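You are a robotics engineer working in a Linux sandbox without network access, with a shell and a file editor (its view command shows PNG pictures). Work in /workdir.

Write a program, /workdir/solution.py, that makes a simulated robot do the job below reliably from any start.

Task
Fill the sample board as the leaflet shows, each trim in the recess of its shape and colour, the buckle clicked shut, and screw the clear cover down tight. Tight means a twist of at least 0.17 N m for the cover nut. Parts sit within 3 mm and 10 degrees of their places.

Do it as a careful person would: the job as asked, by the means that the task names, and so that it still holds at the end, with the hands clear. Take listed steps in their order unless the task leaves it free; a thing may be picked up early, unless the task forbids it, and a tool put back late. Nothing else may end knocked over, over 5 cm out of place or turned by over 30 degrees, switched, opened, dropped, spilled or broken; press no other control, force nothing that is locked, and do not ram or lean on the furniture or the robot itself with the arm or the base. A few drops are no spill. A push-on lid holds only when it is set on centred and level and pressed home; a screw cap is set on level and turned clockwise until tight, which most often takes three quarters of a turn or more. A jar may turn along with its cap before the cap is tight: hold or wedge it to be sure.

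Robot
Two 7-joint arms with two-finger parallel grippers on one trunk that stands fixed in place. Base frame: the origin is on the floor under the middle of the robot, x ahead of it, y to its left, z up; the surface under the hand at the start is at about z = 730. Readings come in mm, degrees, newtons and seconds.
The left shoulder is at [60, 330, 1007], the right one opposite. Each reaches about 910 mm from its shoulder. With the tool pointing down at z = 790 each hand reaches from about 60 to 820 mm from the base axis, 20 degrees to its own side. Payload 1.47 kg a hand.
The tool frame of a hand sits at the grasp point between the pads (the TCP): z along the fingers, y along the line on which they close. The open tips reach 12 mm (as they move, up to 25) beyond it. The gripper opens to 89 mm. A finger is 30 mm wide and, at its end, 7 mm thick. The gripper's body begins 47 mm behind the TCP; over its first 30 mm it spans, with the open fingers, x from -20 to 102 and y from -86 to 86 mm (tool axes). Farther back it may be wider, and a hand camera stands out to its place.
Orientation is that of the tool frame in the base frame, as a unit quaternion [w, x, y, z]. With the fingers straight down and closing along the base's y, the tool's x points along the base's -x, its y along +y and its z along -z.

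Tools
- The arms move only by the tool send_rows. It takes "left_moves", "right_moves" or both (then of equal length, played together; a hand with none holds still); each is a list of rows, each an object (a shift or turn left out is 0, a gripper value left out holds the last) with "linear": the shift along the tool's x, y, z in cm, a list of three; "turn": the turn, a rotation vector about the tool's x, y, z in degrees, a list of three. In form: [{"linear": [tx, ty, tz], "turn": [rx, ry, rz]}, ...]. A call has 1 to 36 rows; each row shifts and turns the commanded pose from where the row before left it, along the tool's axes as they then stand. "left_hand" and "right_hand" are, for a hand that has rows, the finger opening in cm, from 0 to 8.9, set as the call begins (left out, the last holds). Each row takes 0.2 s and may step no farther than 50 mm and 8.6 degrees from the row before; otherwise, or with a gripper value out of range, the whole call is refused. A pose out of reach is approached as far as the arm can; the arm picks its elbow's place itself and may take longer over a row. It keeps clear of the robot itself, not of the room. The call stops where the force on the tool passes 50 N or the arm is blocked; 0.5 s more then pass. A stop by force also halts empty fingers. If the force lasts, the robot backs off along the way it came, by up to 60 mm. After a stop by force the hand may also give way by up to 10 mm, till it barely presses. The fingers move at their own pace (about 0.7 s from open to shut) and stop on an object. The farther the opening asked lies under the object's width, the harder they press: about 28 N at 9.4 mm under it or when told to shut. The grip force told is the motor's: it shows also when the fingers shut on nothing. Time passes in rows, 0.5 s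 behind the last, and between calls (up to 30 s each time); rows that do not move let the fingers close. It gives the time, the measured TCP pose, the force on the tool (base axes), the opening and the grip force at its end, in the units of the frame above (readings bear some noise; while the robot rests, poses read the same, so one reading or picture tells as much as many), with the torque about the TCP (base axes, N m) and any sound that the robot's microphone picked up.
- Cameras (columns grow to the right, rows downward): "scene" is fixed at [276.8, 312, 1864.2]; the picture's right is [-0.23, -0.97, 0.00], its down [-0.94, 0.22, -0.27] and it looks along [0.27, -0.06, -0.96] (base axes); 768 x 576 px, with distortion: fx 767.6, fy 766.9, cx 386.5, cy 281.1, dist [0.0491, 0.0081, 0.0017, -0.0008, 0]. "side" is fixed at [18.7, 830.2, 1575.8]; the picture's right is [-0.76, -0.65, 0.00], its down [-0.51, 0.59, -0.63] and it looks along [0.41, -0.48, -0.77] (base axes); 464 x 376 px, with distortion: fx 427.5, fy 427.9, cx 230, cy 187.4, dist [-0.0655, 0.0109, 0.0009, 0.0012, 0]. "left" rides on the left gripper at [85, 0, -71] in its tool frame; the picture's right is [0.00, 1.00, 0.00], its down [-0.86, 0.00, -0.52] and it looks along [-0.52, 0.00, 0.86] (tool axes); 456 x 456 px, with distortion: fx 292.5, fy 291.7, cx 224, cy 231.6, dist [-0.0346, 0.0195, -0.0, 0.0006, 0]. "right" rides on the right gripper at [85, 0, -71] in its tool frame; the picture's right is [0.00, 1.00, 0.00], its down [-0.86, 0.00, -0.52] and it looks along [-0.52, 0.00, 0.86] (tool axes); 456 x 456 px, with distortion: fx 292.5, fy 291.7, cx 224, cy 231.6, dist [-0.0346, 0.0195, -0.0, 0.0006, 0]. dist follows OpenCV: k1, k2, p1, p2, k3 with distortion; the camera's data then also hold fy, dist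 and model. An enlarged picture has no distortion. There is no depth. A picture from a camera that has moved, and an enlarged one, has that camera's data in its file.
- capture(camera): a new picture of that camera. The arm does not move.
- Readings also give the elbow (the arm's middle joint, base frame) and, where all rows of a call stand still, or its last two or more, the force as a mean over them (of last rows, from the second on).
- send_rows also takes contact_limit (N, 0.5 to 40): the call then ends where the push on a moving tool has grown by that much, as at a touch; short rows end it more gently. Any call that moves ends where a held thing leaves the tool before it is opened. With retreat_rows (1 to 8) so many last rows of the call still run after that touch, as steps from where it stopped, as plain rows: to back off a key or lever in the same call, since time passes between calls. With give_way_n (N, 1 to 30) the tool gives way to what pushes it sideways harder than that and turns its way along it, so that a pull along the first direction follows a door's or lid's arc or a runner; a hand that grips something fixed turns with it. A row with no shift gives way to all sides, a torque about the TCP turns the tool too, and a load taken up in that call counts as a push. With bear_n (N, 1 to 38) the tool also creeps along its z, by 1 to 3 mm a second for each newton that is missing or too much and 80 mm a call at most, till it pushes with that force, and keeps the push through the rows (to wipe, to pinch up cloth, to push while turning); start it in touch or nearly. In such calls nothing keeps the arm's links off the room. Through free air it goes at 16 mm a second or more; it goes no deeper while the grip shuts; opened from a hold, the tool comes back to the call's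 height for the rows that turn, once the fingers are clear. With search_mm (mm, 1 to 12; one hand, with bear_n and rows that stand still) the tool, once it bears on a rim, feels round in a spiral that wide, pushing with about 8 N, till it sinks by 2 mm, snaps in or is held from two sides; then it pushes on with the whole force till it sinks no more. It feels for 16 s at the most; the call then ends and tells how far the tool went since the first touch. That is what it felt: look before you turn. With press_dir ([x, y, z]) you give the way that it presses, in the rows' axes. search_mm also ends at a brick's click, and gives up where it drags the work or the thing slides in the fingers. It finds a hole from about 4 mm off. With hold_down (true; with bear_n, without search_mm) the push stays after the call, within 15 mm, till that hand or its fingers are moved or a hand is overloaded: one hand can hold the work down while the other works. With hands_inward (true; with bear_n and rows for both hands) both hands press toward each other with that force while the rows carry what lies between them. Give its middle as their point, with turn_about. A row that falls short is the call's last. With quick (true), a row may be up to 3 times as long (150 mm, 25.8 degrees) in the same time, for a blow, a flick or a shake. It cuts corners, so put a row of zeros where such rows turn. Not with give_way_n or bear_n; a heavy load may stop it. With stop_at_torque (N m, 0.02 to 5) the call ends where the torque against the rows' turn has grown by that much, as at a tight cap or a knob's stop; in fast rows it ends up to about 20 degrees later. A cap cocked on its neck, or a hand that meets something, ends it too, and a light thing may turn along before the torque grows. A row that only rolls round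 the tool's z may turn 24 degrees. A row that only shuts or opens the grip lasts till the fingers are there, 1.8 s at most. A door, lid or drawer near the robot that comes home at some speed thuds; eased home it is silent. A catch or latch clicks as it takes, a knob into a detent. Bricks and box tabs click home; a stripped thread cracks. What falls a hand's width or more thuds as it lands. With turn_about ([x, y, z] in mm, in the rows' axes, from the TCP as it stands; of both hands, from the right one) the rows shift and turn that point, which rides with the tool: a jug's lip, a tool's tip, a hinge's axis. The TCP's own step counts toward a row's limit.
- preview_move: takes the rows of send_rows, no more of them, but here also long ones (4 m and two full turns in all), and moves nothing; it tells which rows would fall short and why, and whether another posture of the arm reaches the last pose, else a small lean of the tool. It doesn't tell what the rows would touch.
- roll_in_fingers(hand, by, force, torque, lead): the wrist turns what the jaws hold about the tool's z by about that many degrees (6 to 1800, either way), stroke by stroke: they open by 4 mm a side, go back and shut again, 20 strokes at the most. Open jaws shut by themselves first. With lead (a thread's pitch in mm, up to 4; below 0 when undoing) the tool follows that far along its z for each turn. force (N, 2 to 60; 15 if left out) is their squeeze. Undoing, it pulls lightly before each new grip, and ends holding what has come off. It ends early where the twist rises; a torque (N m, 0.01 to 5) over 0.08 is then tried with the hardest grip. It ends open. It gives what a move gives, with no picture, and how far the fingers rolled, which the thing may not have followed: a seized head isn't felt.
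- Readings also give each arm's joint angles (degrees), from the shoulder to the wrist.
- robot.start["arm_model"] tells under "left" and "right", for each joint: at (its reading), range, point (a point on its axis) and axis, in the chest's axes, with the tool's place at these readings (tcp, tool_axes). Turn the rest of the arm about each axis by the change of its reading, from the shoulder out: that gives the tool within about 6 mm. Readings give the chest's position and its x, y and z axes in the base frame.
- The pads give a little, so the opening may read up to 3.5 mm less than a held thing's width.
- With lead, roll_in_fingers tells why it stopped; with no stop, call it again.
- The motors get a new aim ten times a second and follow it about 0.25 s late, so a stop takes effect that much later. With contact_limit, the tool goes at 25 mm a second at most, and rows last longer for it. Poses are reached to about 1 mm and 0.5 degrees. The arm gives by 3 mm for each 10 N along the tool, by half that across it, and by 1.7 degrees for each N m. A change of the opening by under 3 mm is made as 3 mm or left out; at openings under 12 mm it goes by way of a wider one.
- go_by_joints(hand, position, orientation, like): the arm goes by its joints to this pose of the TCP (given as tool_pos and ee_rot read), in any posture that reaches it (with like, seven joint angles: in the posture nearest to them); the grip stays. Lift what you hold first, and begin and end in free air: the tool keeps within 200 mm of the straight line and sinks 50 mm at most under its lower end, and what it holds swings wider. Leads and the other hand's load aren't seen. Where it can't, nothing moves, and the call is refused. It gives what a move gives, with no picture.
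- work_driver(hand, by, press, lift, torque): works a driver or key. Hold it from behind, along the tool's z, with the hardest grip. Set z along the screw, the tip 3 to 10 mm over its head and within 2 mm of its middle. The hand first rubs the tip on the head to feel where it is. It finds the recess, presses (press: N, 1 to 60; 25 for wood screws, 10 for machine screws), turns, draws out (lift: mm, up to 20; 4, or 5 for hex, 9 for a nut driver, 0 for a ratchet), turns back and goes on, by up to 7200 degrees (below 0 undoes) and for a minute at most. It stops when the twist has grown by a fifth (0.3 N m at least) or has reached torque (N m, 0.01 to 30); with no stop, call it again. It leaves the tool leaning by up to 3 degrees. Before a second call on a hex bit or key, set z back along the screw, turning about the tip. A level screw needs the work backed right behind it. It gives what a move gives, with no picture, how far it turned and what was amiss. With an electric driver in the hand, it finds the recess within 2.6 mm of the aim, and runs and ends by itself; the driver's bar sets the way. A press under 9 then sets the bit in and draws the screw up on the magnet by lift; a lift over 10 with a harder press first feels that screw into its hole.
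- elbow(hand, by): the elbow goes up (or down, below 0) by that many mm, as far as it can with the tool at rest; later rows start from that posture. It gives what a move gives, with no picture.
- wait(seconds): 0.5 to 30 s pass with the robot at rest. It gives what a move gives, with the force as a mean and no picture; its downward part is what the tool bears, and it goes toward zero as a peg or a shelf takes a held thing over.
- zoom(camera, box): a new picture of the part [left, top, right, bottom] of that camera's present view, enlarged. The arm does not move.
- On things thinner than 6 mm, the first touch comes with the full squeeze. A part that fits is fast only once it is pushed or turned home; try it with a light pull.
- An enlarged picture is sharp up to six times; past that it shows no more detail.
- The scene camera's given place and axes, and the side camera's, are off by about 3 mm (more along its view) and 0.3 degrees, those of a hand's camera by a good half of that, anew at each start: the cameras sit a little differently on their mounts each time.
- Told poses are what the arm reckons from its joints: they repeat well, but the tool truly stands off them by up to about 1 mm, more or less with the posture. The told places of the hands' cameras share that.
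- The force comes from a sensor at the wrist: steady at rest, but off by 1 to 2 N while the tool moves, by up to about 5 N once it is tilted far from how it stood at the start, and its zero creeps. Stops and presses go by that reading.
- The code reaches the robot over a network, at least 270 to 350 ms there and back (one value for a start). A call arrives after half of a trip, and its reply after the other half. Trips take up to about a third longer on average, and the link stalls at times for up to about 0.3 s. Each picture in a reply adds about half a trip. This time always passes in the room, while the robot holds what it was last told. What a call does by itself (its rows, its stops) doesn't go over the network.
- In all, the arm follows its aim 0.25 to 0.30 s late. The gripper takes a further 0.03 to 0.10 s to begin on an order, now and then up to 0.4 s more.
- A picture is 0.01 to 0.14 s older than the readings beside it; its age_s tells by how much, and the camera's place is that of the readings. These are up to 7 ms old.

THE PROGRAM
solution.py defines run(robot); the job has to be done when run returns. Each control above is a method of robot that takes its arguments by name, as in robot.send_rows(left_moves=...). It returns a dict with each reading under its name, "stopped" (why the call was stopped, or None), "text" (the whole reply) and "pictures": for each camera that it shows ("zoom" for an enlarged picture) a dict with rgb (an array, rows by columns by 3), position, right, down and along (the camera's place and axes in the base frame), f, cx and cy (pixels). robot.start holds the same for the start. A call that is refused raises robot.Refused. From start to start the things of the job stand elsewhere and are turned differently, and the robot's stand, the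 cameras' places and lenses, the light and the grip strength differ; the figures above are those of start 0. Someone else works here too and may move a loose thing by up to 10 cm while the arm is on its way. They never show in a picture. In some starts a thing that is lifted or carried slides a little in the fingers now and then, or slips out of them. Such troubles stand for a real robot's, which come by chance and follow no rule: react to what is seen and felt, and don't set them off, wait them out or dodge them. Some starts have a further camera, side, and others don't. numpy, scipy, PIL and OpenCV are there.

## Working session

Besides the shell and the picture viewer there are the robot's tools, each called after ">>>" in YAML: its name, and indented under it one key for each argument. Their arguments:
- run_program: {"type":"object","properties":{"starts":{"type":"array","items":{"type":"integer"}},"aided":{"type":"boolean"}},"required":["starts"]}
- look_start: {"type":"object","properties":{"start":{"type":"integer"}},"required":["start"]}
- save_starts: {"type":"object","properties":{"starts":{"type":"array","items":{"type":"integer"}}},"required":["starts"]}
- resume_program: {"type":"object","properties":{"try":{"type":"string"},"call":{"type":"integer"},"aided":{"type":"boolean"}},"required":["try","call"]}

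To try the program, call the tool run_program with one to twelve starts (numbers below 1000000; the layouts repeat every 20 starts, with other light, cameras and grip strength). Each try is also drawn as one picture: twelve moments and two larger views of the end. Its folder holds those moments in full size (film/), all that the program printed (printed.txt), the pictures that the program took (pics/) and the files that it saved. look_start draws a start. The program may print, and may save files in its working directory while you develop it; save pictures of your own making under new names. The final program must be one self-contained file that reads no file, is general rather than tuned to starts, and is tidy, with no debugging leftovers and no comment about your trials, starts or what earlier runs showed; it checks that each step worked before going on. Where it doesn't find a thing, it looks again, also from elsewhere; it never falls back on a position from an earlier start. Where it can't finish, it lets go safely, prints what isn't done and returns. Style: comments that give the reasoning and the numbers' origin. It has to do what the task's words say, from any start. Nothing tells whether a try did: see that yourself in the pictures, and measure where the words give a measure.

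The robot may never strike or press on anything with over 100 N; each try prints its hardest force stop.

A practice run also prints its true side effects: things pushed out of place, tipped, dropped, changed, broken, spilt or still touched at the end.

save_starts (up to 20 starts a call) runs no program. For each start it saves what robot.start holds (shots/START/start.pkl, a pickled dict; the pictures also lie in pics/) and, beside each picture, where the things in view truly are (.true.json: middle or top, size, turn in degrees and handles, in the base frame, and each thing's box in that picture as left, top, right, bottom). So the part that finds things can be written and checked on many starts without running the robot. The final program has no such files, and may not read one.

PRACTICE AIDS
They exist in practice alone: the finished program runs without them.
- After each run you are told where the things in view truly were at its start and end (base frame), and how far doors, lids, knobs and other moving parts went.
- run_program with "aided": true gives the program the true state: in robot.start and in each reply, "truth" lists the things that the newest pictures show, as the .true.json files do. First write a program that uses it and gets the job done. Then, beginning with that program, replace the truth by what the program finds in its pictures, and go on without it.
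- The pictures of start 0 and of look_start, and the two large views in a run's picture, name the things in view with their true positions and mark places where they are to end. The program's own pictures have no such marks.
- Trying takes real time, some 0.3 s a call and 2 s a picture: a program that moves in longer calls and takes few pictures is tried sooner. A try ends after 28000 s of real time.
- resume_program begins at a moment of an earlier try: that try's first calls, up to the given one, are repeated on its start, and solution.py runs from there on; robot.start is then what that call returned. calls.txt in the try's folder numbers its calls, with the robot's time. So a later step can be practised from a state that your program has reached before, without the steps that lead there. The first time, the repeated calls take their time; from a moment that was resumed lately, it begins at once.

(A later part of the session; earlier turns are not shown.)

```bash
cd /workdir && cat src/d_arm.py
```

```text
# ---------------------------------------------------------------- the arms

TABLE_Z = 730.0         # from the task's text
DOWN = turn(y=180)      # the tool with its fingers straight down
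WIDE_OPEN = 88.7
SQUEEZE = 12.0          # the full grip comes at 9.4 mm under a thing's width
RELEASE = 7.0           # the jaws let go by opening this much


def tip_reach(gap):
    """How far the finger tips stand beyond the TCP; they swing on an arc."""
    return np.interp(gap, (0, 15, 25, 35, 45, 55, 70, WIDE_OPEN),
                     (23.9, 25.0, 24.8, 24.3, 23.1, 21.6, 18.4, 12.2))


def finger_solids(gap, margin=0.0):
    """Plate, rib and links of both fingers in the tool's frame."""
    tip, inner, outer = tip_reach(gap) + margin, gap / 2 - margin, gap / 2 + margin
    plate = box((-15.5 - margin, 15.5 + margin), (inner, outer + 7.6), (tip - 42, tip))
    rib = box((-8 - margin, 8 + margin), (inner, outer + 13), (tip - 42, tip - 8))
    links = np.vstack([box((-15, 15), (inner - 2, outer + 22), (tip - 40,)),
                       box((-15, 15), (max(inner - 25, 0), max(outer + 25, 62)), (-47,))])
    return [solid * (1, side, 1) for solid in (plate, rib, links) for side in (1, -1)]


@cache
def hand_points(gap):
    """Points spread through the hand and wrist, in the tool's frame."""
    tip, pad = tip_reach(gap), gap / 2
    blocks = [(3, (-15.5, 15.5), (pad, pad + 7.6), (tip - 9, tip)),             # finger tip
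              (6, (-15.5, 15.5), (pad, pad + 13), (tip - 40, tip - 9)),         # finger
              (10, (-15, 15), (pad, max(pad + 25, 62)), (-47, tip - 40)),       # links
              (15, (-28, 28), (0, 55), (-82, -47)),                             # body
              (15, (70, 112), (0, 17), (-105, -62)),                            # camera
              (30, (-56, 70), (0, 55), (-330, -82))]                            # wrist
    points = np.vstack([box(*(np.linspace(low, high, int((high - low) / step) + 2) for low, high in spans))
                        for step, *spans in blocks])
    return np.vstack([points, points * (1, -1, 1)])


def open_finger_tips():
    """The rubber pads and the plates behind them when the hand is wide open."""
    solids = []
    for half, end, faces in ((15.0, 10.8, (44.8, 47.3)), (15.55, 12.2, (47.0, 52.2))):
        solid = prism(rounded(-half, half, -25, end, 3.6), *faces)[:, [0, 2, 1]]
        solids += [solid, solid * (1, -1, 1)]
    return Shape(solids)


def tip_edges(view, shape, pose):
    points, normals = visible_edges(view, shape, pose, spacing=0.7)
    near_the_end = points[:, 2] > -3    # farther up, the rib and the links break the outline
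    return points[near_the_end], normals[near_the_end]


def told_pose(picture):
    pose = shift(*(picture["position"] - np.array([0, 0, TABLE_Z])))
    axes = np.column_stack([picture["right"], picture["down"], picture["along"]])
    pose[:3, :3] = Rotation.from_matrix(axes).as_matrix()
    return pose


class Camera:
    """Takes enlarged pictures only, since they come without distortion."""

    def __init__(self, robot, name):
        picture = robot.start["pictures"][name]
        self.robot, self.name = robot, name
        self.whole = View(picture["rgb"], told_pose(picture), picture["f"],
                          (picture["cx"], picture["cy"]))
        self.error = np.eye(4)      # its true pose in the frame of the told one

    def window(self, left, top, right, bottom):
        reply = self.robot.zoom(camera=self.name, box=[int(left), int(top), int(right), int(bottom)])
        picture = reply["pictures"]["zoom"]
        self.whole.pose = told_pose(picture)
        return View(picture["rgb"], self.whole.pose @ self.error, picture["f"],
                    (picture["cx"], picture["cy"]), self.whole.table)

    def look(self, point, radius):
        """A picture of the ball round a point."""
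        size = self.whole.size
        share = np.clip(2 * radius / max(self.whole.pixel_size(point), 0.1) / size.min(), 1 / 6, 1)
        half = np.floor(size * share / 2)
        middle = np.clip(np.rint(self.whole.project(point)), half, size - half)
        return self.window(*(middle - half), *(middle + half))

    def overview(self, times):
        """Everything in view, pieced together from times x times overlapping pictures."""
        size, focal, centre = self.whole.size, self.whole.focal * times, self.whole.centre * times
        rgb = np.zeros((*size[::-1] * times, 3), np.uint8)
        for place in np.array(list(np.ndindex(times, times))):
            tile = self.window(*np.maximum(place * size / times - 2, 0),
                               *np.minimum((place + 1) * size / times + 2, size))
            scale = focal / tile.focal
            cv2.warpAffine(tile.rgb, np.c_[scale * np.eye(2), centre - scale * tile.centre],
                           rgb.shape[1::-1], rgb, borderMode=cv2.BORDER_TRANSPARENT)
        view = View(rgb, tile.pose, focal, centre, self.whole.table)
        view.blind = ~rgb.any(2)
        return view


class Linkage:
    """An arm's joints, from the model that the robot gives."""

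    def __init__(self, start, side):
        model, chest = start["arm_model"][side], np.subtract(start["chest position"], (0, 0, TABLE_Z))
        self.readings, self.range = np.array(model["at"]), np.array(model["range"])
        self.points = model["point"] + chest
        self.axes = model["axis"] / norm(model["axis"], axis=1, keepdims=True)
        self.tool = shift(*(model["tcp"] + chest))
        self.tool[:3, :3] = np.transpose(model["tool_axes"])
        self.shoulder = self.points[0, :2]

    def forward(self, joints):
        """The tool's pose, and a point on each joint's axis with that axis."""
        moved, points, axes = np.eye(4), [], []
        for point, axis, angle in zip(self.points, self.axes, joints - self.readings):
            points.append(apply(moved, point))
            axes.append(moved[:3, :3] @ axis)
            moved = moved @ shift(*point) @ turn(*axis * angle) @ shift(*-point)
        return moved @ self.tool, np.array(points), np.array(axes)

    def polar(self, tool):
        """Bearing and distance from the shoulder, height, the wrist's roll and two leans."""
        away = tool[:2, 3] - self.shoulder
        local = turn(z=-bearing(away)) @ tool @ DOWN
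        axis = np.cross((0, 0, 1), local[:3, 2])
        lean = axis / (norm(axis) + 1e-9) * tilt_of(local)
        roll = yaw_of(turn(*-lean) @ local) % 360
        return np.array([bearing(away), norm(away), tool[2, 3], roll, *lean[:2]])

    def from_polar(self, heading, distance, z, roll, lean_x=0.0, lean_y=0.0):
        return (level(*self.shoulder, z, heading) @ shift(distance) @ turn(lean_x, lean_y)
                @ turn(z=roll) @ DOWN)

    def posture(self, tool, spare=6.0):
        """Joint angles for a pose with the elbow up and no joint at its stop, or None."""
        heading, _, _, roll = self.polar(tool)[:4]
        sign = np.sign(self.axes[0, 2])
        low, high = self.range[:, 0] + spare, self.range[:, 1] - spare
        low[3], low[5] = 24, 8      # keep off the stretched elbow and the straight wrist
        joints = np.clip([sign * heading, 30, 0, 100, 0, 70, sign * (180 - roll)], low, high)
        for _ in range(15):
            reached, points, axes = self.forward(joints)
            # A radian of error weighs as much as 300 mm.
            miss = np.r_[tool[:3, 3] - reached[:3, 3], 300 * np.radians(rotation_of(tool @ inv(reached)))]
            if norm(miss) < 0.5:
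                return joints
            rates = np.c_[np.cross(axes, reached[:3, 3] - points), 300 * axes].T * (1, 1, 0, 1, 1, 1, 1)
            step = np.degrees(rates.T @ np.linalg.solve(rates @ rates.T + 100 * np.eye(6), miss))
            joints = np.clip(joints + step * min(1, 30 / abs(step).max()), low, high)
        return None


# What a hand holds, its pose in the tool's frame, and its width between the jaws.
Hold = namedtuple("Hold", "thing pose width")


class Arm:
    """One arm with its hand and camera."""

    def __init__(self, robot, side):
        self.robot, self.side = robot, side
        self.linkage, self.camera = Linkage(robot.start, side), Camera(robot, side)
        self.read(robot.start)
        self.aim = self.pose        # the commanded pose, on which rows build
        self.mount = inv(self.pose) @ self.camera.whole.pose
        # At rest the hand hangs beside the trunk, out of the other's way and the cameras' view.
        self.rest = self.linkage.from_polar(70 if side == "left" else -70, 330, 320, 180)
        self.hold = None

    def read(self, reply):
        w, x, y, z = reply[self.side + "_ee_rot"]
        self.pose = shift(*np.subtract(reply[self.side + "_tool_pos"], (0, 0, TABLE_Z)))
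        self.pose[:3, :3] = Rotation.from_quat([x, y, z, w]).as_matrix()
        self.gap = reply[self.side + "_finger_gap"]
        self.force = np.array(reply[self.side + "_wrist_force"])
        self.moment = np.array(reply[self.side + "_moment"])
        self.joints = np.array(reply[self.side + "_joint angles"])
        self.stopped = reply.get("stopped")
        return reply

    def look(self, point=None, radius=None):
        self.camera.whole.pose = self.pose @ self.mount @ self.camera.error
        view = self.camera.overview(2) if point is None else self.camera.look(point, radius)
        self.pose = self.camera.whole.pose @ inv(self.mount)
        body = box((-38, 38), (-55, 55), (-60, -45))
        view.blind |= view.mask(apply(self.pose, solid) for solid in finger_solids(self.gap, 0.8) + [body])
        return view

    def calibrate(self):
        """Find how the camera sits on its mount from how it sees the open fingers."""
        self.camera.error = np.eye(4)
        views = [self.look(apply(self.pose, (0, y, 3)), 27) for y in (45, -45)]
        for view in views:
            view.pose, view.blind = self.mount, np.zeros_like(view.blind)
        tips, axes = open_finger_tips(), self.mount[:3, :3]
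        # The told place is off by up to 4 mm across the view and twice that along it.
        guesses = itertools.product((-2.5, 0, 2.5), (-2.5, 0, 2.5), (-4, 0, 4))
        fit = best_of(refine(views, tips, shift(*axes @ guess), (5, 5, 5, 0, 0, 0), 1.5, axes, tip_edges)
                      for guess in guesses)
        fit = refine(views, tips, fit.pose, (5, 5, 5, 0, 0, 0.3), 0.5, axes, tip_edges)
        self.camera.error = inv(fit.pose @ self.mount) @ self.mount
        return fit.support

    def true_up(self, views, board):
        """The fingers fix the lines of sight only at their tips.  Tilt the camera about these
        until two opposite views, the second from where the hand stands, agree on the board."""
        for _ in range(3):
            first, second = (refine([view], BOARD, board, (9, 9, 1, 0, 0, 3)).pose for view in views)
            x, y, _ = np.degrees((first - second)[:3, 3] @ self.pose[:3, :3] / 2 / views[1].pose[2, 3])
            from_tips = shift(z=-8) @ self.mount @ self.camera.error
            change = inv(from_tips) @ turn(-y, x) @ from_tips
            self.camera.error = self.camera.error @ change
            for view in views:
                view.pose = view.pose @ change

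    def reaches(self, tool):
        """Whether the hand gets to a pose, and 50 mm above it, with the wrist off its stop."""
        return (15 < self.linkage.polar(tool)[3] < 345
                and all(self.linkage.posture(shift(z=z) @ tool) is not None for z in (50, 0)))

    def over(self, pose, height, roll=180):
        """The tool straight down, so high over a pose."""
        heading, distance, z = self.linkage.polar(shift(*pose[:3, 3]) @ DOWN)[:3]
        return self.linkage.from_polar(heading, distance, z + height, roll)

    def has_handy(self, spot):
        return 280 < norm(spot - self.linkage.shoulder) < 660

    def send(self, poses, gap=None, **options):
        """One call of rows through these poses.  True unless it was stopped."""
        steps = [inv(last) @ pose for last, pose in zip([self.aim] + poses, poses)]
        options[self.side + "_moves"] = [{"linear": (step[:3, 3] / 10).tolist(),
                                          "turn": rotation_of(step).tolist()} for step in steps]
        if gap is not None:
            options[self.side + "_hand"] = float(np.clip(gap / 10, 0, 8.9))
        stopped = self.read(self.robot.send_rows(**options))["stopped"]
        if stopped or "bear_n" in options:
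            self.aim = self.pose
        else:
            # Reckoning drifts over long ways while the arm dithers by 0.3 mm round its
            # aim, so the reading is trusted the more, the farther the hand has gone.
            trust = min(0.2 + norm(poses[-1][:3, 3] - self.aim[:3, 3]) / 300, 0.7)
            self.aim = between(poses[-1], self.pose, trust)
        return not stopped

    def move(self, *goals, pace=40.0, **options):
        """Straight through some poses, by pace mm and 8 degrees a row at most."""
        poses, last = [], self.aim
        for goal in goals:
            change = inv(last) @ goal
            count = int(max(norm(change[:3, 3]) / pace, norm(rotation_of(change)) / 8)) + 1
            poses += [between(last, goal, k / count) for k in range(1, count + 1)]
            last = goal
        return all(self.send(poses[k:k + 36], **options) for k in range(0, len(poses), 36))

    def rise(self, height, **options):
        return self.move(shift(z=height) @ self.aim, **options)

    def roll(self, angle, pace=20.0, **options):
        """Turn about the fingers' axis, clockwise as seen from above."""
        count = int(abs(angle) / pace - 0.01) + 1
        return self.send([self.aim @ turn(z=angle * k / count) for k in range(1, count + 1)], **options)

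    def grip(self, gap):
        self.send([self.aim], gap)

    def has_hold(self):
        """Pads that give read up to 3.5 mm short; empty jaws close by 12 mm more."""
        return self.hold is not None and abs(self.gap - self.hold.width) < 4

    def bringing(self, pose):
        """The tool's pose that brings the held thing to a pose."""
        return pose @ inv(self.hold.pose)

    def carried(self):
        return self.pose @ self.hold.pose

    def release(self):
        self.hold.thing.pose, width, self.hold = self.carried(), self.hold.width, None
        self.grip(width + RELEASE)

    def raise_elbow(self):
        """Left to itself the elbow sags sideways over many moves."""
        if abs(np.prod(np.sin(np.radians(self.joints[1:3])))) > 0.4:
            self.read(self.robot.elbow(hand=self.side, by=300))

    def unfold(self, goal):
        """Go by joints, into the posture that all plans reckon with."""
        x, y, z, w = Rotation.from_matrix(goal[:3, :3]).as_quat().tolist()
        self.read(self.robot.go_by_joints(
            hand=self.side, position=(goal[:3, 3] + (0, 0, TABLE_Z)).tolist(),
            orientation=[w, x, y, z], like=self.linkage.posture(goal).tolist()))
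        self.aim = goal

    def route(self, first, last):
        """Poses on an arc round the shoulder, on which the wrist does not pass its stop."""
        ends = self.linkage.polar(first), self.linkage.polar(last)
        count = int((abs(ends[1] - ends[0]) / (6, 70, 70, 14, 14, 14)).max()) + 2
        return [self.linkage.from_polar(*place) for place in np.linspace(*ends, count)]
```

```bash
cd /workdir && cat src/g_job.py
```

```text
# ---------------------------------------------------------------- the job

TRIES = 8           # setbacks after which a thing is given up
TIGHT = 0.19        # N m: the 0.17 that is asked, and 0.02 for the sensor's noise
NUT_GRIP = 6 + tip_reach(NUT.widths[0])     # the TCP over a nut's foot, with the tips on its knurl


def sits_home(shape, off):
    """Whether a trim is down in its recess.  On the rim, one side at least lies 3 mm too high."""
    return (norm(off[:2, 3]) < 2 and abs(wrap(yaw_of(off), 180 if shape.round else 360)) < 6
            and apply(off, shape.points * (1, 1, 0))[:, 2].max() < 1.5 and tilt_of(off) < 6)


def fit_in_recess(views, shape, seat):
    freedom = (3, 3, 2, 6, 6, 0 if shape.round else 6)
    return best_of(refine(views, shape, shift(z=z) @ seat, freedom, 1.5, edges=proud_edges) for z in (0, 2))


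class Job(Handler):
    """The leaflet's steps.  Each one checks its own result and raises Setback if it is wanting."""

    def __init__(self, robot):
        super().__init__(robot)
        bench = self.bench
        self.troubles = (Setback, robot.Refused)
        # For each thing, its step and what has to be done before it.
        self.steps = {trim: (self.seat_trim, []) for trim in bench.trims}
        self.steps[bench.plug] = self.shut_buckle, [bench.socket]
        self.steps[bench.cover] = self.lay_cover, bench.trims + [bench.plug]
        self.steps.update({nut: (self.screw_down, [bench.cover]) for nut in bench.nuts})

    def next_thing(self):
        for thing, (_, before) in self.steps.items():
            if not thing.done and thing.setbacks < TRIES and all(other.done for other in before):
                return thing
        return None

    def work(self):
        upset = True
        while thing := self.next_thing():
            try:
                if not self.ready:
                    self.get_ready()
                if upset or thing.pose is None:
                    self.empty_hands()
                    self.survey(thing)
                self.steps[thing][0](thing)
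                thing.done, upset = True, False
            except self.troubles as trouble:
                print(f"Setback with the {thing.name}: {trouble}.")
                thing.setbacks, upset = thing.setbacks + 1, True

    def finish(self):
        for tidy_up in (self.empty_hands, self.stand_back):
            with suppress(*self.troubles):
                tidy_up()
        undone = [thing.name for thing in self.steps if not thing.done]
        print(f"Not done: {', '.join(undone)}." if undone else "The board is filled and its cover is tight.")

    # ---- trims

    def is_seated(self, trim, tool=None):
        """Look closely at a trim that is in its recess or on it."""
        arm, bench = self.fitter, self.bench
        trim.pose = bench.board @ trim.seat
        views = self.two_views(arm, arm.over(trim.pose, 30) if tool is None else tool, trim.middle, 60,
                               60 if tool is None else None, leaving=True)
        self.track_board(views)
        seat = bench.board @ trim.seat
        fit = fit_in_recess(views, trim.shape, seat)
        if fit.support < 0.58:      # an empty recess has under half of its trim's edges
            self.locate(views, trim)
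            return False
        trim.pose = cross_hole(views, fit.pose) if trim.shape is TOGGLE else fit.pose
        trim.placed = trim.done = sits_home(trim.shape, inv(seat) @ trim.pose)
        return trim.done

    def bring_over(self, seat, height):
        """Hold a thing over a place on the board and measure both from there, so that errors cancel."""
        arm = self.fitter
        self.travel(arm, shift(z=height) @ arm.bringing(self.bench.board @ seat))
        self.track_board([arm.look(apply(self.bench.board @ seat, (0, 0, 3)), 70)])
        self.see_hold(arm)

    def seat_trim(self, trim):
        arm, bench = self.fitter, self.bench
        self.uncover()
        if apart(trim.pose, bench.board @ trim.seat) < 3 and self.is_seated(trim):
            return
        for _ in range(4):
            trim.seat = self.fetch(trim, trim.seat)
            self.bring_over(trim.seat, 18)
            # The hand gives way by about 1 mm after a touch; the rim is 3 mm up.
            self.ease_in(bench.board @ trim.seat, step=0.6, slack=1.7)
            arm.release()
            if self.is_seated(trim, arm.aim):
                return
        raise Setback("it does not go into its recess")

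    def check_trims(self):
        """Later work may have disturbed a trim: look over them all, and closer where in doubt."""
        bench = self.bench
        views, doubtful = self.measure_board(), []
        for trim in bench.trims:
            fit = fit_in_recess(views, trim.shape, trim.pose)
            if fit.support < 0.55 or not sits_home(trim.shape, inv(trim.pose) @ fit.pose):
                doubtful.append(trim)
        for trim in doubtful:
            trim.placed = trim.done = False
            self.seat_trim(trim)
        if doubtful:
            self.measure_board()

    # ---- the buckle

    def plug_offset(self):
        """How far the plug's middle stands from the socket's, as measured."""
        arm, socket, plug = self.fitter, self.bench.socket, self.bench.plug
        buckle = socket.pose @ shift(15, 0, 5)
        views = self.two_views(arm, arm.over(buckle, 25, arm.linkage.polar(arm.aim)[3]), buckle[:3, 3], 60, 70, True)
        self.track_board(views)
        found = fit_in_recess(views, SOCKET, socket.pose)
        for view in views:
            hide(view, [apply(found.pose, SOCKET.points)], 0.3)
        fit = best_of(refine(views, PLUG, found.pose @ shift(out) @ PLUG_HOME, (3, 1, 0.3, 0, 0, 3), 1.5,
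                             found.pose[:3, :3]) for out in range(0, 32, 2))
        if min(found.support, fit.support) < 0.5:
            plug.lose()
        plug.pose = fit.pose
        return (inv(found.pose) @ fit.pose)[0, 3]

    def start_plug(self, plug):
        """Lay the plug before the mouth, where the board sets its height, and slide it in."""
        arm, bench = self.fitter, self.bench
        before = bench.socket.seat @ shift(SOCKET_HALF + PLUG_HALF + 3, 0, RECESS_DEPTH)
        self.fetch(plug, before)
        self.bring_over(before, 18)
        self.lower(arm, bench.board @ before, above=12)
        arm.release()
        # The edges of the half-shut fingers push its head; the prongs start to bend 2.5 mm from home.
        behind = bench.board @ before @ shift(PLUG_HALF + 15.5 + 4, 0, 2.5 + tip_reach(14))
        tool = self.squarely(behind, (0, 180))
        self.travel(arm, shift(z=12) @ tool, 14)
        if not arm.move(tool, pace=4, contact_limit=4):
            raise Setback("the fingers met something behind the plug")
        arm.move(shift(*-behind[:3, 0] * (4 + apart(before, plug.seat) - 2.5)) @ tool, pace=3, contact_limit=3)
        plug.pose, plug.placed = bench.board @ plug.seat, True

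    def squarely(self, pose, yaws):
        """The hand straight down at a pose, at the one of two yaws that is easiest on the wrist."""
        return min((pose @ turn(z=yaw) @ DOWN for yaw in yaws),
                   key=lambda tool: abs(self.fitter.linkage.polar(tool)[3] - 180))

    def shut_buckle(self, plug):
        """A push would slide the light board away, so the jaws squeeze the buckle end to end."""
        arm, socket = self.fitter, self.bench.socket
        if not plug.placed:
            self.start_plug(plug)
        length = self.plug_offset() + SOCKET_HALF + PLUG_HALF
        shut = PLUG_HOME[0, 3] + SOCKET_HALF + PLUG_HALF
        if length > WIDE_OPEN - 6:
            plug.placed = False
            raise Setback("it did not enter the socket")

        def astride(gap):
            """The finger at the socket's tail stays in place as the gap shrinks."""
            return self.squarely(socket.pose @ shift(gap / 2 - SOCKET_HALF, 0, RECESS_DEPTH + 2 + tip_reach(gap)),
                                 (90, -90))

        self.travel(arm, shift(z=20) @ astride(length), length + 8)
        if not arm.move(astride(length), pace=3, contact_limit=5):
            raise Setback("the fingers met something beside the buckle")
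        for gap in np.arange(length, shut, -3):
            arm.move(astride(gap), gap=gap)
        arm.move(astride(shut), gap=shut - SQUEEZE)
        arm.send([arm.aim] * 3)
        arm.grip(length + 8)
        if self.plug_offset() > PLUG_HOME[0, 3] + 1:    # unless they catch, the prongs push it out again
            raise Setback("the buckle did not click")
        self.is_seated(socket)

    # ---- the cover

    def measure_cover(self):
        cover = self.bench.cover
        views = self.wide_views(cover.pose, 160)
        fit = plainer(*(refine_around(views, COVER, cover.pose, 10, freedom, 3.0)
                        for freedom in ((9, 9, 9, 0, 0, 5), ANY_WAY)))
        if fit.support < 0.5:
            cover.lose()
        cover.pose = fit.pose

    def carry_cover(self, goal):
        """Bring the cover 20 mm over a pose, or over its half turn, which looks the same; gives which."""
        arm, cover, width = self.fitter, self.bench.cover, KNOB.widths[0]
        self.measure_cover()
        # With the hand along the cover, its camera sees three sides of the frame.
        grasp = shift(z=KNOB.free + tip_reach(width)) @ DOWN
        ways = [(cover.pose @ turn(z=first), goal @ turn(z=last))
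                for first, last in itertools.product((0, 180), repeat=2)]
        ways = [way for way in ways if all(arm.reaches(pose @ grasp) for pose in way)]
        if not ways:
            raise Setback("the hand cannot get at the cover's knob")

        def swing(way):
            heading, _, _, roll = (arm.linkage.polar(way[1] @ grasp) - arm.linkage.polar(way[0] @ grasp))[:4]
            return abs(heading + roll)

        cover.pose, goal = min(ways, key=swing)
        self.take(Carry(arm, cover, cover.pose @ grasp, width, width + 16, goal))
        self.travel(arm, shift(z=20) @ arm.bringing(goal))
        self.see_hold(arm)
        return goal

    def uncover(self):
        """A cover that has slipped onto the board goes back while there is work under it."""
        bench, arm = self.bench, self.fitter
        if bench.cover_came_from is not None and bench.covered():
            self.lower(arm, self.carry_cover(bench.cover_came_from))
            arm.release()

    def lay_cover(self, cover):
        arm, bench = self.fitter, self.bench
        if not bench.covered():
            bench.cover_came_from = cover.pose
        self.check_trims()
        goal = self.carry_cover(bench.board @ cover.seat)
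        # The studs' chamfers catch the holes from 1.9 mm off, which a turn of 0.65 degrees uses up.
        for nudge in (shift(), shift(), turn(z=0.6), turn(z=-0.6), shift(1.5), shift(-1.5), shift(y=1.5), shift(y=-1.5)):
            if self.lower(arm, goal @ nudge, above=STUD.height + 3) < 3:
                break
            arm.move(shift(z=20) @ arm.bringing(goal), pace=8)
            self.see_hold(arm)
        else:
            raise Setback("its holes do not find the studs")
        arm.release()
        self.measure_cover()
        off = inv(goal) @ cover.pose
        if norm(off[:2, 3]) > 4 or off[2, 3] > 3.5 or tilt_of(off) > 1.2:
            raise Setback("it does not lie on the posts")
        cover.placed = True

    # ---- the nuts

    def set_on_stud(self, nut):
        arm, bench = self.fitter, self.bench
        seat = self.fetch(nut, nut.seat)
        stud = bench.board @ seat @ shift(z=-COVER_THICK)
        self.travel(arm, arm.bringing(stud @ shift(z=STUD.height + 22)))
        fit = refine_around([arm.look(apply(stud, STUD.middle), 20)], STUD, stud, 4, (3, 3, 0.3, 0, 0, 0), 1.0)
        if fit.support < 0.45:
            raise Setback("its stud is not where it was")
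        self.see_hold(arm)
        if not self.ease_in(fit.pose @ shift(z=THREAD_START), step=1.0, slack=3, above=8, push=6):
            raise Setback("it does not go over its stud")
        arm.rise(-3, pace=1, contact_limit=6)
        arm.release()
        nut.placed = True

    def free_rolls(self, nut):
        """The longest range of the wrist's roll over a nut in which the hand meets nothing."""
        arm, heights = self.fitter, widen(self.bench.heights(nut), 5)

        def is_free(roll):
            hand = apply(arm.over(nut.pose, NUT_GRIP, roll), hand_points(32))
            return self.bench.headroom(heights, hand) > 0

        runs = [list(rolls) for free, rolls in itertools.groupby(range(335, 34, -10), is_free) if free]
        if max(map(len, runs), default=0) < 9:
            raise Setback("there is no room to turn it")
        return max(runs, key=len)

    def grip_nut(self, nut, roll):
        """Wind the open hand back, measure the nut and grip it on its axis.

        Gives the twist that the mere grip puts on it.
        """
        arm, views = self.fitter, []
        for stop in (roll - 70, roll):
            arm.roll(arm.linkage.polar(arm.aim)[3] - stop)
            views.append(arm.look(nut.middle, 22))
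        fit = best_of(refine(views, NUT, shift(z=z) @ level(*nut.pose[:3, 3], 0), (3, 3, 3, 0, 0, 0))
                      for z in (0, -2, 2, 4))
        if fit.support < 0.5:
            nut.lose()
        nut.pose = fit.pose
        arm.move(arm.over(nut.pose, NUT_GRIP, roll))
        at_rest = arm.moment[2]
        arm.grip(NUT.widths[0] - SQUEEZE)
        return arm.moment[2] - at_rest

    def turn_nut(self, angle, pace, torque):
        """Turn the gripped nut and let go; True if the twist rose by that torque on the way."""
        arm = self.fitter
        resisted = not arm.roll(angle, pace, stop_at_torque=float(torque)) and "torque" in arm.stopped
        arm.grip(32)
        return resisted

    def screw_down(self, nut):
        arm = self.fitter
        if not nut.placed:
            self.set_on_stud(nut)
        first, *_, last = self.free_rolls(nut)
        around = arm.over(nut.pose, NUT_GRIP, np.clip(arm.linkage.polar(arm.aim)[3], last, first))
        if apart(arm.aim, around) > 10 or abs(wrap(yaw_of(arm.aim) - yaw_of(around))) > 10:
            self.travel(arm, shift(z=20) @ around, 32)
        if not arm.move(around, pace=4, gap=32, contact_limit=5):
            raise Setback("the fingers met something beside it")
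        seat = self.bench.board @ nut.seat
        # From the thread's start it is 5.5 turns down to the cover.
        for _ in range(10 * 360 // (first - last)):
            self.grip_nut(nut, first)
            height = nut.pose[2, 3] - seat[2, 3]
            if height > 4:
                arm.rise(-1.2)      # about 4 N, for the thread to take
            # Running free, it takes under 0.04 N m.
            if not self.turn_nut(first - last, 20, 0.08):
                continue
            if height > 2.5:
                print(f"The {nut.name} binds too early; turning it back.")
                self.grip_nut(nut, last + 70)
                self.turn_nut(last + 70 - first, 20, 0.3)
                continue
            # The pads slip on the knurl near 0.26 N m, which keeps the thread from harm.
            self.grip_nut(nut, first)
            self.turn_nut(80, 4, 0.3)
            if self.turn_nut(60, 2, max(TIGHT - self.grip_nut(nut, first), 0.05)):
                return
        raise Setback("it does not come tight")


def run(robot):
    job = Job(robot)
    try:
        job.work()
    finally:
        job.finish()
```

```bash
cd /workdir && cat src/f_handler.py; cat dev/h1.py; cat dev/lg.sh dev/build.sh dev/sub.py
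```

```text
# ---------------------------------------------------------------- handling

class Handler:
    """Looks for things, takes them up and puts them down."""

    def __init__(self, robot):
        self.arms = [Arm(robot, side) for side in ("left", "right")]
        self.cameras = [Camera(robot, name) for name in ("scene", "side")
                        if name in robot.start["pictures"]]
        self.bench = Bench()
        self.ready = False

    @property
    def fitter(self):
        return self.arms[0]

    def get_ready(self):
        for arm in self.arms:
            plain = arm.calibrate() > 0.85
            arm.unfold(arm.rest)
            if not plain:
                arm.calibrate()     # now against another background
        self.survey()
        self.arms.sort(key=lambda arm: norm(self.bench.board[:2, 3] - arm.linkage.shoulder))
        # The board, measured by the hand, shows how far the scene camera's told pose is off.
        scene, as_told = self.cameras[0], self.bench.board
        self.fitter.true_up(self.measure_board(), self.bench.board)
        scene.error = inv(scene.whole.pose) @ self.bench.board @ inv(as_told) @ scene.whole.pose @ scene.error
        for thing in self.bench.known():
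            thing.pose = None
        self.ready = True

    def overviews(self):
        """Pictures of the table: from the fixed cameras, then from each hand as it sweeps round."""
        for camera in self.cameras:
            yield camera.overview(3)
        for arm in self.arms:
            inward = -np.sign(arm.linkage.shoulder[1])
            for heading, distance in ((-20, 400), (15, 330), (50, 400), (35, 580), (5, 560)):
                self.travel(arm, arm.linkage.from_polar(inward * heading, distance, 230, 180), WIDE_OPEN)
                yield arm.look()

    def survey(self, wanted=None):
        """See what has moved, and go on looking until the board and a wanted thing are found."""
        bench = self.bench
        self.stand_back()
        for count, view in enumerate(self.overviews()):
            if count == 0:
                bench.recheck(view)
            bench.survey(view)
            if bench.board is None:
                continue
            if wanted in bench.trims and wanted.pose is None:
                # From afar, a trim in its own recess looks much like the picture printed there.
                seat = bench.board @ wanted.seat
                if all(norm((place - seat[:3, 3])[:2]) > 3 for place in wanted.not_at):
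                    wanted.pose = seat
            if wanted is None or wanted.pose is not None:
                return
        if bench.board is None:
            raise Setback("the board is nowhere to be seen")
        wanted.not_at.clear()
        raise Setback(f"the {wanted.name} is nowhere to be seen")

    def stand_back(self, but=None):
        for arm in self.arms:
            if arm is not but and apart(arm.aim, arm.rest) > 10:
                self.pass_over(arm, arm.rest)

    def travel(self, arm, goal, gap=None):
        self.stand_back(but=arm)
        self.pass_over(arm, goal, gap)
        arm.raise_elbow()

    def pass_over(self, arm, goal, gap=None):
        """Go to a pose with 12 mm to spare over all things, and no higher, in case the load slips."""
        heights = widen(self.bench.heights(arm.hold and arm.hold.thing), 12)
        outline = np.vstack([hand_points(round(arm.gap)), hand_points(round(gap or arm.gap))])
        if arm.hold:
            outline = np.vstack([outline, apply(arm.hold.pose, arm.hold.thing.shape.points)])
        route = arm.route(arm.aim, goal)
        # Each stretch is tried at five places, and both its ends rise to what it needs.
        needs = np.array([max(pose[2, 3] + 12 - self.bench.headroom(heights, apply(pose, outline))
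                              for pose in (between(first, last, share) for share in np.linspace(0, 1, 5)))
                          for first, last in zip(route, route[1:])])
        needs = np.maximum(np.r_[needs[0], needs], np.r_[needs, needs[-1]])
        arch = np.minimum(np.maximum.accumulate(needs), np.maximum.accumulate(needs[::-1])[::-1])
        route = [shift(z=max(z - pose[2, 3], 0)) @ pose for pose, z in zip(route, arch)]
        if gap is not None and route[0][2, 3] > arm.aim[2, 3] + 8:
            arm.move(route.pop(0))      # the fingers must not move while they are down among things
        if not arm.move(*route, goal, gap=gap) or norm((inv(goal) @ arm.pose)[:3, 3]) > 6:
            self.feel_hold(arm)
            raise Setback(f"the {arm.side} hand did not get where it should")

    def hover(self, arm, tool):
        """A pose 45 mm back along the fingers, or higher where things stand in the way."""
        pose = tool @ shift(z=-45)
        room = self.bench.headroom(widen(self.bench.heights(), 10), apply(pose, hand_points(round(arm.gap))))
        return shift(z=max(8 - room, 0)) @ pose

    def two_views(self, arm, tool, point, radius, gap=None, leaving=False):
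        """Pictures of a place from two rolls of the wrist, 70 degrees apart, which give depth."""
        aside = tool @ turn(z=70 if arm.linkage.polar(tool)[3] > 180 else -70)
        views = []
        for pose in (tool, aside) if leaving else (aside, tool):
            self.travel(arm, self.hover(arm, pose), gap)
            views.append(arm.look(point, radius))
        return views

    def wide_views(self, pose, height):
        """Pictures of a large thing from two opposite sides, in which the camera's tilt cancels."""
        arm, views = self.fitter, []
        for roll in (270, 90) if arm.linkage.polar(arm.aim)[3] > 180 else (90, 270):
            self.travel(arm, arm.over(pose, height, roll), WIDE_OPEN)
            views.append(arm.look())
        return views

    def measure_board(self):
        board = shift(z=-self.bench.board[2, 3]) @ self.bench.board
        views = self.wide_views(board, 190)
        fits = [refine_around([view], BOARD, board, 12, (9, 9, 1, 0, 0, 3), 3.0) for view in views]
        if min(fit.support for fit in fits) < 0.55:
            raise Setback("the board is not where it was")
        self.bench.move_board(between(fits[0].pose, fits[1].pose, 0.5))
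        return views

    def track_board(self, views):
        """The board lies loose, so its recesses are measured anew next to each piece of work."""
        masks = [view.blind.copy() for view in views]
        solids = [solid for part in self.bench.known(self.bench.cover) for solid in part.solids]
        if self.fitter.hold:
            solids += [apply(self.fitter.carried(), solid) for solid in self.fitter.hold.thing.shape.solids]
        for view in views:
            hide(view, solids, 0.3)
        fit = refine_around(views, BOARD, self.bench.board, 5, (3, 3, 0.3, 0, 0, 1), 1.5, recess_edges)
        for view, mask in zip(views, masks):
            view.blind = mask
        if fit.support < 0.45:
            raise Setback("the board is not where it was")
        self.bench.move_board(fit.pose)

    def locate(self, views, thing):
        """Find a thing's exact pose in two pictures, near where it is thought to lie."""
        shape = thing.shape
        for view in views:
            hide(view, [solid for other in self.bench.known(thing) for solid in other.solids
                        if other.top > thing.middle[2] and other in self.bench.parts])
        fit = find_nearby(views, shape, thing.colour, thing.pose)
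        # The picture on a recess's floor may pass for a thing, but for one that is sunk in the board.
        lowest = BOARD_TOP - RECESS_DEPTH if self.bench.over_board(fit.pose[:3, 3]) else 0
        if fit.support < 0.52 or apply(fit.pose, shape.points)[:, 2].min() < lowest - 3:
            thing.lose()
        thing.pose = fit.pose
        if shape is TOGGLE and not overturned(thing):
            thing.pose = cross_hole(views, thing.pose)

    def take(self, carry):
        arm, thing = carry.arm, carry.thing
        shape = KNOB if thing.shape is COVER else thing.shape
        height = np.ptp(apply(thing.pose, shape.points)[:, 2])
        self.travel(arm, shift(z=height + 8) @ carry.tool, carry.gap)
        arm.move(carry.tool, pace=4, contact_limit=4)
        if arm.pose[2, 3] > carry.tool[2, 3] + 2.5:
            raise Setback(f"the fingers met something beside the {thing.name}")
        view = arm.look(apply(thing.pose, shape.middle), shape.radius + 6)
        fit = refine_around([view], shape, thing.pose, 2, (3, 3, 0.2, 0, 0, 0 if shape.round else 3), 1.0)
        if fit.support < 0.35:
            thing.lose()
        arm.grip(carry.width - SQUEEZE)
        if arm.gap < carry.width - 4:
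            thing.lose()
        arm.hold = Hold(thing, squared(shape, inv(arm.pose) @ fit.pose), carry.width)
        thing.not_at.clear()
        arm.rise(15, pace=8)
        self.feel_hold(arm)

    def feel_hold(self, arm):
        if arm.hold and not arm.has_hold():
            raise Setback(f"the {arm.hold.thing.name} has slipped")

    def see_hold(self, arm):
        """Measure how the held thing sits.  Unless it has slid, it is off only along the pads."""
        shape, axes = arm.hold.thing.shape, arm.pose[:3, :3]
        if shape is COVER:
            fit = refine([arm.look()], COVER, arm.carried(), (2, 0.3, 3, 3, 6, 3), 4.0, axes)
        else:
            view, spin = arm.look(apply(arm.carried(), shape.middle), shape.radius + 8), 0 if shape.round else 3
            view.blind[:] = False
            fit = best_of(refine([view], shape, arm.pose @ shift(x) @ arm.hold.pose,
                                 (3, 1, 0.05, 0.5, 0.3, spin), 1.0, axes) for x in (0, -1, 1))
            if fit.support < 0.7 or apart(fit.pose, arm.carried()) > 1:
                slid = (swung(shape, arm.pose @ shift(x, 0, 1) @ arm.hold.pose, *swivel * axes[:, 1])
                        for x, swivel in itertools.product((0, -3, 3), (0, -10, 10)))
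                fit = plainer(fit, best_of(refine([view], shape, pose, (3, 1, 2, 5, 10, spin), 1.5, axes)
                                           for pose in slid))
        self.feel_hold(arm)
        if fit.support < 0.4:
            raise Setback(f"the {arm.hold.thing.name} has slid in the fingers")
        arm.hold = arm.hold._replace(pose=inv(arm.pose) @ fit.pose)

    def lower(self, arm, pose, above=6.0, push=3.0):
        """Bring the held thing down to a pose, the last few mm slowly; tell how high it stops."""
        if arm.aim[2, 3] < arm.bringing(pose)[2, 3] + above - 1:
            arm.rise(2.5)
        arm.move(shift(z=above) @ arm.bringing(pose), pace=5, contact_limit=6)
        self.feel_hold(arm)
        arm.move(shift(z=-2.5) @ arm.bringing(pose), pace=1, contact_limit=push)
        self.feel_hold(arm)
        return arm.carried()[2, 3] - pose[2, 3]

    def ease_in(self, pose, step, slack, **how):
        """Lower the held thing into its place, and a step aside if it lands on the rim.

        The jaws centre it, so it is likeliest off along the pads.
        """
        for nudge in ((0, 0), (-1, 0), (1, 0), (0, 0), (0, 1), (0, -1), (-2, 0), (2, 0)):
            if self.lower(self.fitter, shift(*self.fitter.aim[:2, :2] @ nudge * step) @ pose, **how) < slack:
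                return True
        return False

    def put_aside(self, carry):
        arm = carry.arm
        self.travel(arm, shift(z=15) @ arm.bringing(carry.goal))
        self.lower(arm, carry.goal)
        arm.release()
        arm.rise(30)
        rest = 90 * round(tilt_of(carry.goal) / 90)
        carry.thing.pose = carry.thing.shape.resting(
            *carry.thing.middle[:2], 0, bearing(carry.goal[:3, 2]) if rest else yaw_of(carry.goal), rest)

    def fetch(self, thing, seat):
        """Get a thing into the fitter's hand, held so that it can go to a place on the board.

        Gives that place, turned half round if this suits the wrist better and looks the same.
        """
        planner = Planner(self.bench, *self.arms)
        for _ in range(10):
            plan = planner.next_carry(thing, self.bench.board @ seat)
            self.locate(self.two_views(plan.arm, plan.tool, plan.thing.middle,
                                       plan.thing.shape.radius + 20, plan.gap), plan.thing)
            carry = planner.next_carry(thing, self.bench.board @ seat)
            if (carry.arm, carry.thing) != (plan.arm, plan.thing):
                continue    # each hand grasps only what its own camera has measured
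            self.take(carry)
            if self.bench.over_board(carry.goal[:3, 3]):
                return inv(self.bench.board) @ carry.goal
            self.put_aside(carry)
        raise Setback(f"the {thing.name} could not be got ready")

    def empty_hands(self):
        """Put what a hand still holds back where it came from."""
        for arm in self.arms:
            if arm.hold is None:
                continue
            thing = arm.hold.thing
            if arm.gap > arm.hold.width - SQUEEZE + 3:
                with suppress(Setback):
                    self.pass_over(arm, shift(z=20) @ arm.bringing(thing.pose))
                    arm.rise(-25, pace=2, contact_limit=3)
                arm.grip(arm.gap + RELEASE)
            arm.hold = thing.pose = None

# ---- dev harness
import pickle, time, os, traceback, sys, functools
np.set_printoptions(precision=2,suppress=True,linewidth=200)
class H: spent={}; f=None; t0=time.time(); n=0; truth={}; clock=0; depth=0; calls=0; job=None
def log(*a):
    if H.f is None: H.f=open('log.txt','w')
    print(f'{H.calls:4d} {H.clock:5.0f}'+' '*H.depth,*a,file=H.f,flush=True)
def show(pose): return 'None' if pose is None else f'{pose[:3,3]} yaw {wrap(yaw_of(pose)):.1f} tilt {tilt_of(pose):.1f}'
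def vs_truth(thing,pose):
    if not H.truth or thing.shape in (NUT,PLUG,COVER): return ''
    m=apply(pose,thing.shape.middle); t=min(H.truth,key=lambda t:norm(np.array(t['centre'])-(0,0,730)-m))
    return f"truth err {m-t['centre']+(0,0,730)} {wrap(yaw_of(pose)-t['yaw']+(90 if thing.shape is SOCKET else 0),180):.0f} tilt {t['tilt']}"
class Spy:
    def __init__(s,robot): s.r=robot; s.start=robot.start; s.Refused=robot.Refused
    def __getattr__(s,k):
        def call(**kw):
            t=time.time(); r=getattr(s.r,k)(**kw); H.spent[k]=H.spent.get(k,0)+time.time()-t; H.last=r; H.calls+=1; H.clock=r.get('clock',H.clock)
            if k=='zoom' and r.get('truth'): H.truth=r['truth'] if isinstance(r['truth'],list) else r['truth']['things']
            for l in r['text'].splitlines():
                if 'heard' in l: log('!!',l)
            if r.get('stopped') and not ('contact_limit' in kw or 'stop_at_torque' in kw) or 'left the' in str(r.get('stopped')): log('!! stopped',k,r['stopped'])
            return r
        return call
def hook(cls,name,after=None,before=None):
    f=getattr(cls,name)
    def g(*a,**k):
        b=before(*a,**k) if before else None
        try: r=f(*a,**k)
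        except Setback as e:
            if not hasattr(e,'logged'): e.logged=1; log('!! SETBACK in',name,e,sups())
            raise
        if after: after(r,b,*a,**k)
        return r
    setattr(cls,name,g)
def keepview(v,b,s,*a,**k):
    H.n+=1; v.n=H.n; os.makedirs('views',exist_ok=True)
    pickle.dump(dict(rgb=cv2.imencode('.png',v.rgb)[1],pose=v.pose,focal=v.focal,centre=v.centre,blind=np.packbits(v.blind),table=v.table,tool=getattr(s,'pose',None),gap=getattr(s,'gap',None),held=s.hold.pose if getattr(s,'hold',None) else None,board=H.job.bench.board,poses={t.name:t.pose for t in H.job.bench.known()}),open(f'views/{H.n}.pkl','wb'))
_best_of=best_of; H.sup=[]
def best_of(fits):
    f=_best_of(fits); fr=sys._getframe(1).f_code.co_name
    if fr not in ('likeliest','<listcomp>'): H.sup.append(round(float(f.support),2))
    return f
def sups(): s,H.sup=H.sup,[]; return f'sup {s[-4:]} view {H.n}'
_print=print
def print(*a,**k):
    _print(*a,**k)
    if 'file' not in k and str(a[0]).strip(): log('!! PRINT',*a)
hook(Arm,'look',keepview); hook(Camera,'overview',lambda v,b,s,n: keepview(v,b,s) if n==3 else None)
hook(Arm,'calibrate',lambda r,b,s: log('cal',s.side,round(r,2),s.camera.error[:3,3]))
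hook(Arm,'raise_elbow',lambda r,b,s: log('elbow',b.round(),'->',s.joints.round()) if b is not s.joints and abs(s.joints[2])>30 else None,lambda s:s.joints)
hook(Arm,'true_up',lambda r,b,s,*a: log('true up',rotation_of(inv(b)@s.camera.error)),lambda s,*a:s.camera.error)
hook(Handler,'__init__',lambda r,b,s,robot: setattr(H,'job',s))
hook(Bench,'recheck',lambda r,b,s,v: log('recheck lost',[t.name for t in b if t.pose is None],'board',s.board is not None),lambda s,v:s.known())
hook(Bench,'survey',lambda r,b,s,v: log('survey',show(s.board),'missing',[p.name for p in s.parts+[s.cover] if p.pose is None],sups()))
hook(Handler,'measure_board',lambda r,b,s: log('board',show(s.bench.board),sups()))
hook(Handler,'track_board',lambda r,b,s,V: log('  track',apply(s.bench.board@inv(b),s.fitter.pose[:3,3])-s.fitter.pose[:3,3],round(yaw_of(s.bench.board)-yaw_of(b),2),sups()),lambda s,*a:s.bench.board)
hook(Handler,'locate',lambda r,b,s,V,t: log(' locate',t.name,show(t.pose),'moved',t.middle-b,vs_truth(t,t.pose),sups()),lambda s,V,t:t.middle)
hook(Handler,'take',lambda r,b,s,c: log(' take',c.thing.name,c.arm.side,'polar',c.arm.linkage.polar(c.tool).round(),'gap',round(c.gap),c.arm.gap,H.last[c.arm.side+'_grip_force'],'N held',c.arm.hold.pose[:3,3],'to',show(c.goal),sups()))
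hook(Handler,'see_hold',lambda r,b,s,arm: log('  hold',(arm.hold.pose-b)[:3,3],rotation_of(arm.hold.pose@inv(b)),vs_truth(arm.hold.thing,arm.carried()),sups()),lambda s,arm:arm.hold.pose)
hook(Handler,'lower',lambda r,b,s,arm,pose,*a,**k: log('  lower',(inv(pose)@arm.carried())[:3,3],round(wrap(yaw_of(arm.carried())-yaw_of(pose)),1),'F',arm.force))
hook(Handler,'empty_hands',lambda r,b,s: log('emptied',b) if b else None,lambda s:[(a.hold.thing.name,a.gap) for a in s.arms if a.hold])
hook(Job,'is_seated',lambda r,b,s,t,*a: log('SEATED' if r else '!! NOT seated',t.name,show(inv(s.bench.board@t.seat)@t.pose),vs_truth(t,t.pose),sups()))
hook(Job,'plug_offset',lambda r,b,s: log('plug offset',round(r,2),'gap before',b,show(inv(s.bench.socket.pose)@s.bench.plug.pose),sups()),lambda s:(H.squeezed if hasattr(H,'squeezed') else None))
hook(Arm,'grip',None,lambda s,g: setattr(H,'squeezed',(s.gap,H.last.get(s.side+'_grip_force'),s.force)))
hook(Job,'start_plug',lambda r,b,s,p: log('pushed',(inv(s.bench.socket.pose)@s.fitter.pose)[:3,3]-(38.3,0,0),s.fitter.force,s.fitter.stopped))
hook(Job,'measure_cover',lambda r,b,s: log('cover',show(s.bench.cover.pose),'rel',show(inv(s.bench.board)@s.bench.cover.pose),sups()))
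hook(Job,'grip_nut',lambda r,b,s,n,roll: log('  nut',n.pose[:3,3]-(s.bench.board@n.seat)[:3,3],roll,'preload',round(r,2),s.fitter.gap,sups()))
hook(Job,'turn_nut',lambda r,b,s,*a: log('  turn',a,r,round(b-s.fitter.linkage.polar(s.fitter.pose)[3]),H.squeezed),lambda s,*a:s.fitter.linkage.polar(s.fitter.pose)[3])
hook(Job,'set_on_stud',lambda r,b,s,n: log('on stud',n.pose[:3,3]-(s.bench.board@n.seat)[:3,3],sups()))
for _n in ('seat_trim','shut_buckle','lay_cover','screw_down','check_trims'): hook(Job,_n,lambda r,b,s,*a,_n=_n: log('DONE',_n,*[t.name for t in a]) if _n!='seat_trim' else None)
_fit_in_recess=fit_in_recess
def fit_in_recess(V,shape,seat):
    f=_fit_in_recess(V,shape,seat)
    if sys._getframe(1).f_code.co_name=='check_trims': log('  check',show(inv(seat)@f.pose),round(f.support,2),sits_home(shape,inv(seat)@f.pose))
    return f
def prepare(job): pass
def run(robot):
    try:
        job=Job(Spy(robot)); prepare(job)
        try: job.work()
        finally: job.finish()
    except Exception: log('!!',traceback.format_exc())
    log('real',round(time.time()-H.t0),{k:round(v) for k,v in H.spent.items()},'cpu',round(time.process_time()))
    _print(' '*3000)
#!/bin/bash
# usage: lg.sh run [grep pattern] [width]
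for f in /workdir/runs/$1*/log.txt; do echo "== $(basename $(dirname $f))"; grep -E "${2:-.}" $f | sed 's/  */ /g; s/\[ /[/g; s/ \]/]/g; s/np.float64//g; s/array//g' | cut -c1-${3:-190}; done
#!/bin/bash
# usage: build.sh [dev harness files...]
cd /workdir; cat src/*.py "$@" > solution.py; python3 -m py_compile solution.py && wc -l solution.py; rm -rf __pycache__
def sub(path, old, new):
    s=open(path).read(); assert s.count(old)==1,(path,old,s.count(old)); open(path,'w').write(s.replace(old,new))
A,B,C,D,E,F,G=['/workdir/src/'+n+'.py' for n in 'a_geometry b_vision c_finding d_arm e_bench f_handler g_job'.split()]
H='/workdir/dev/h1.py'
```

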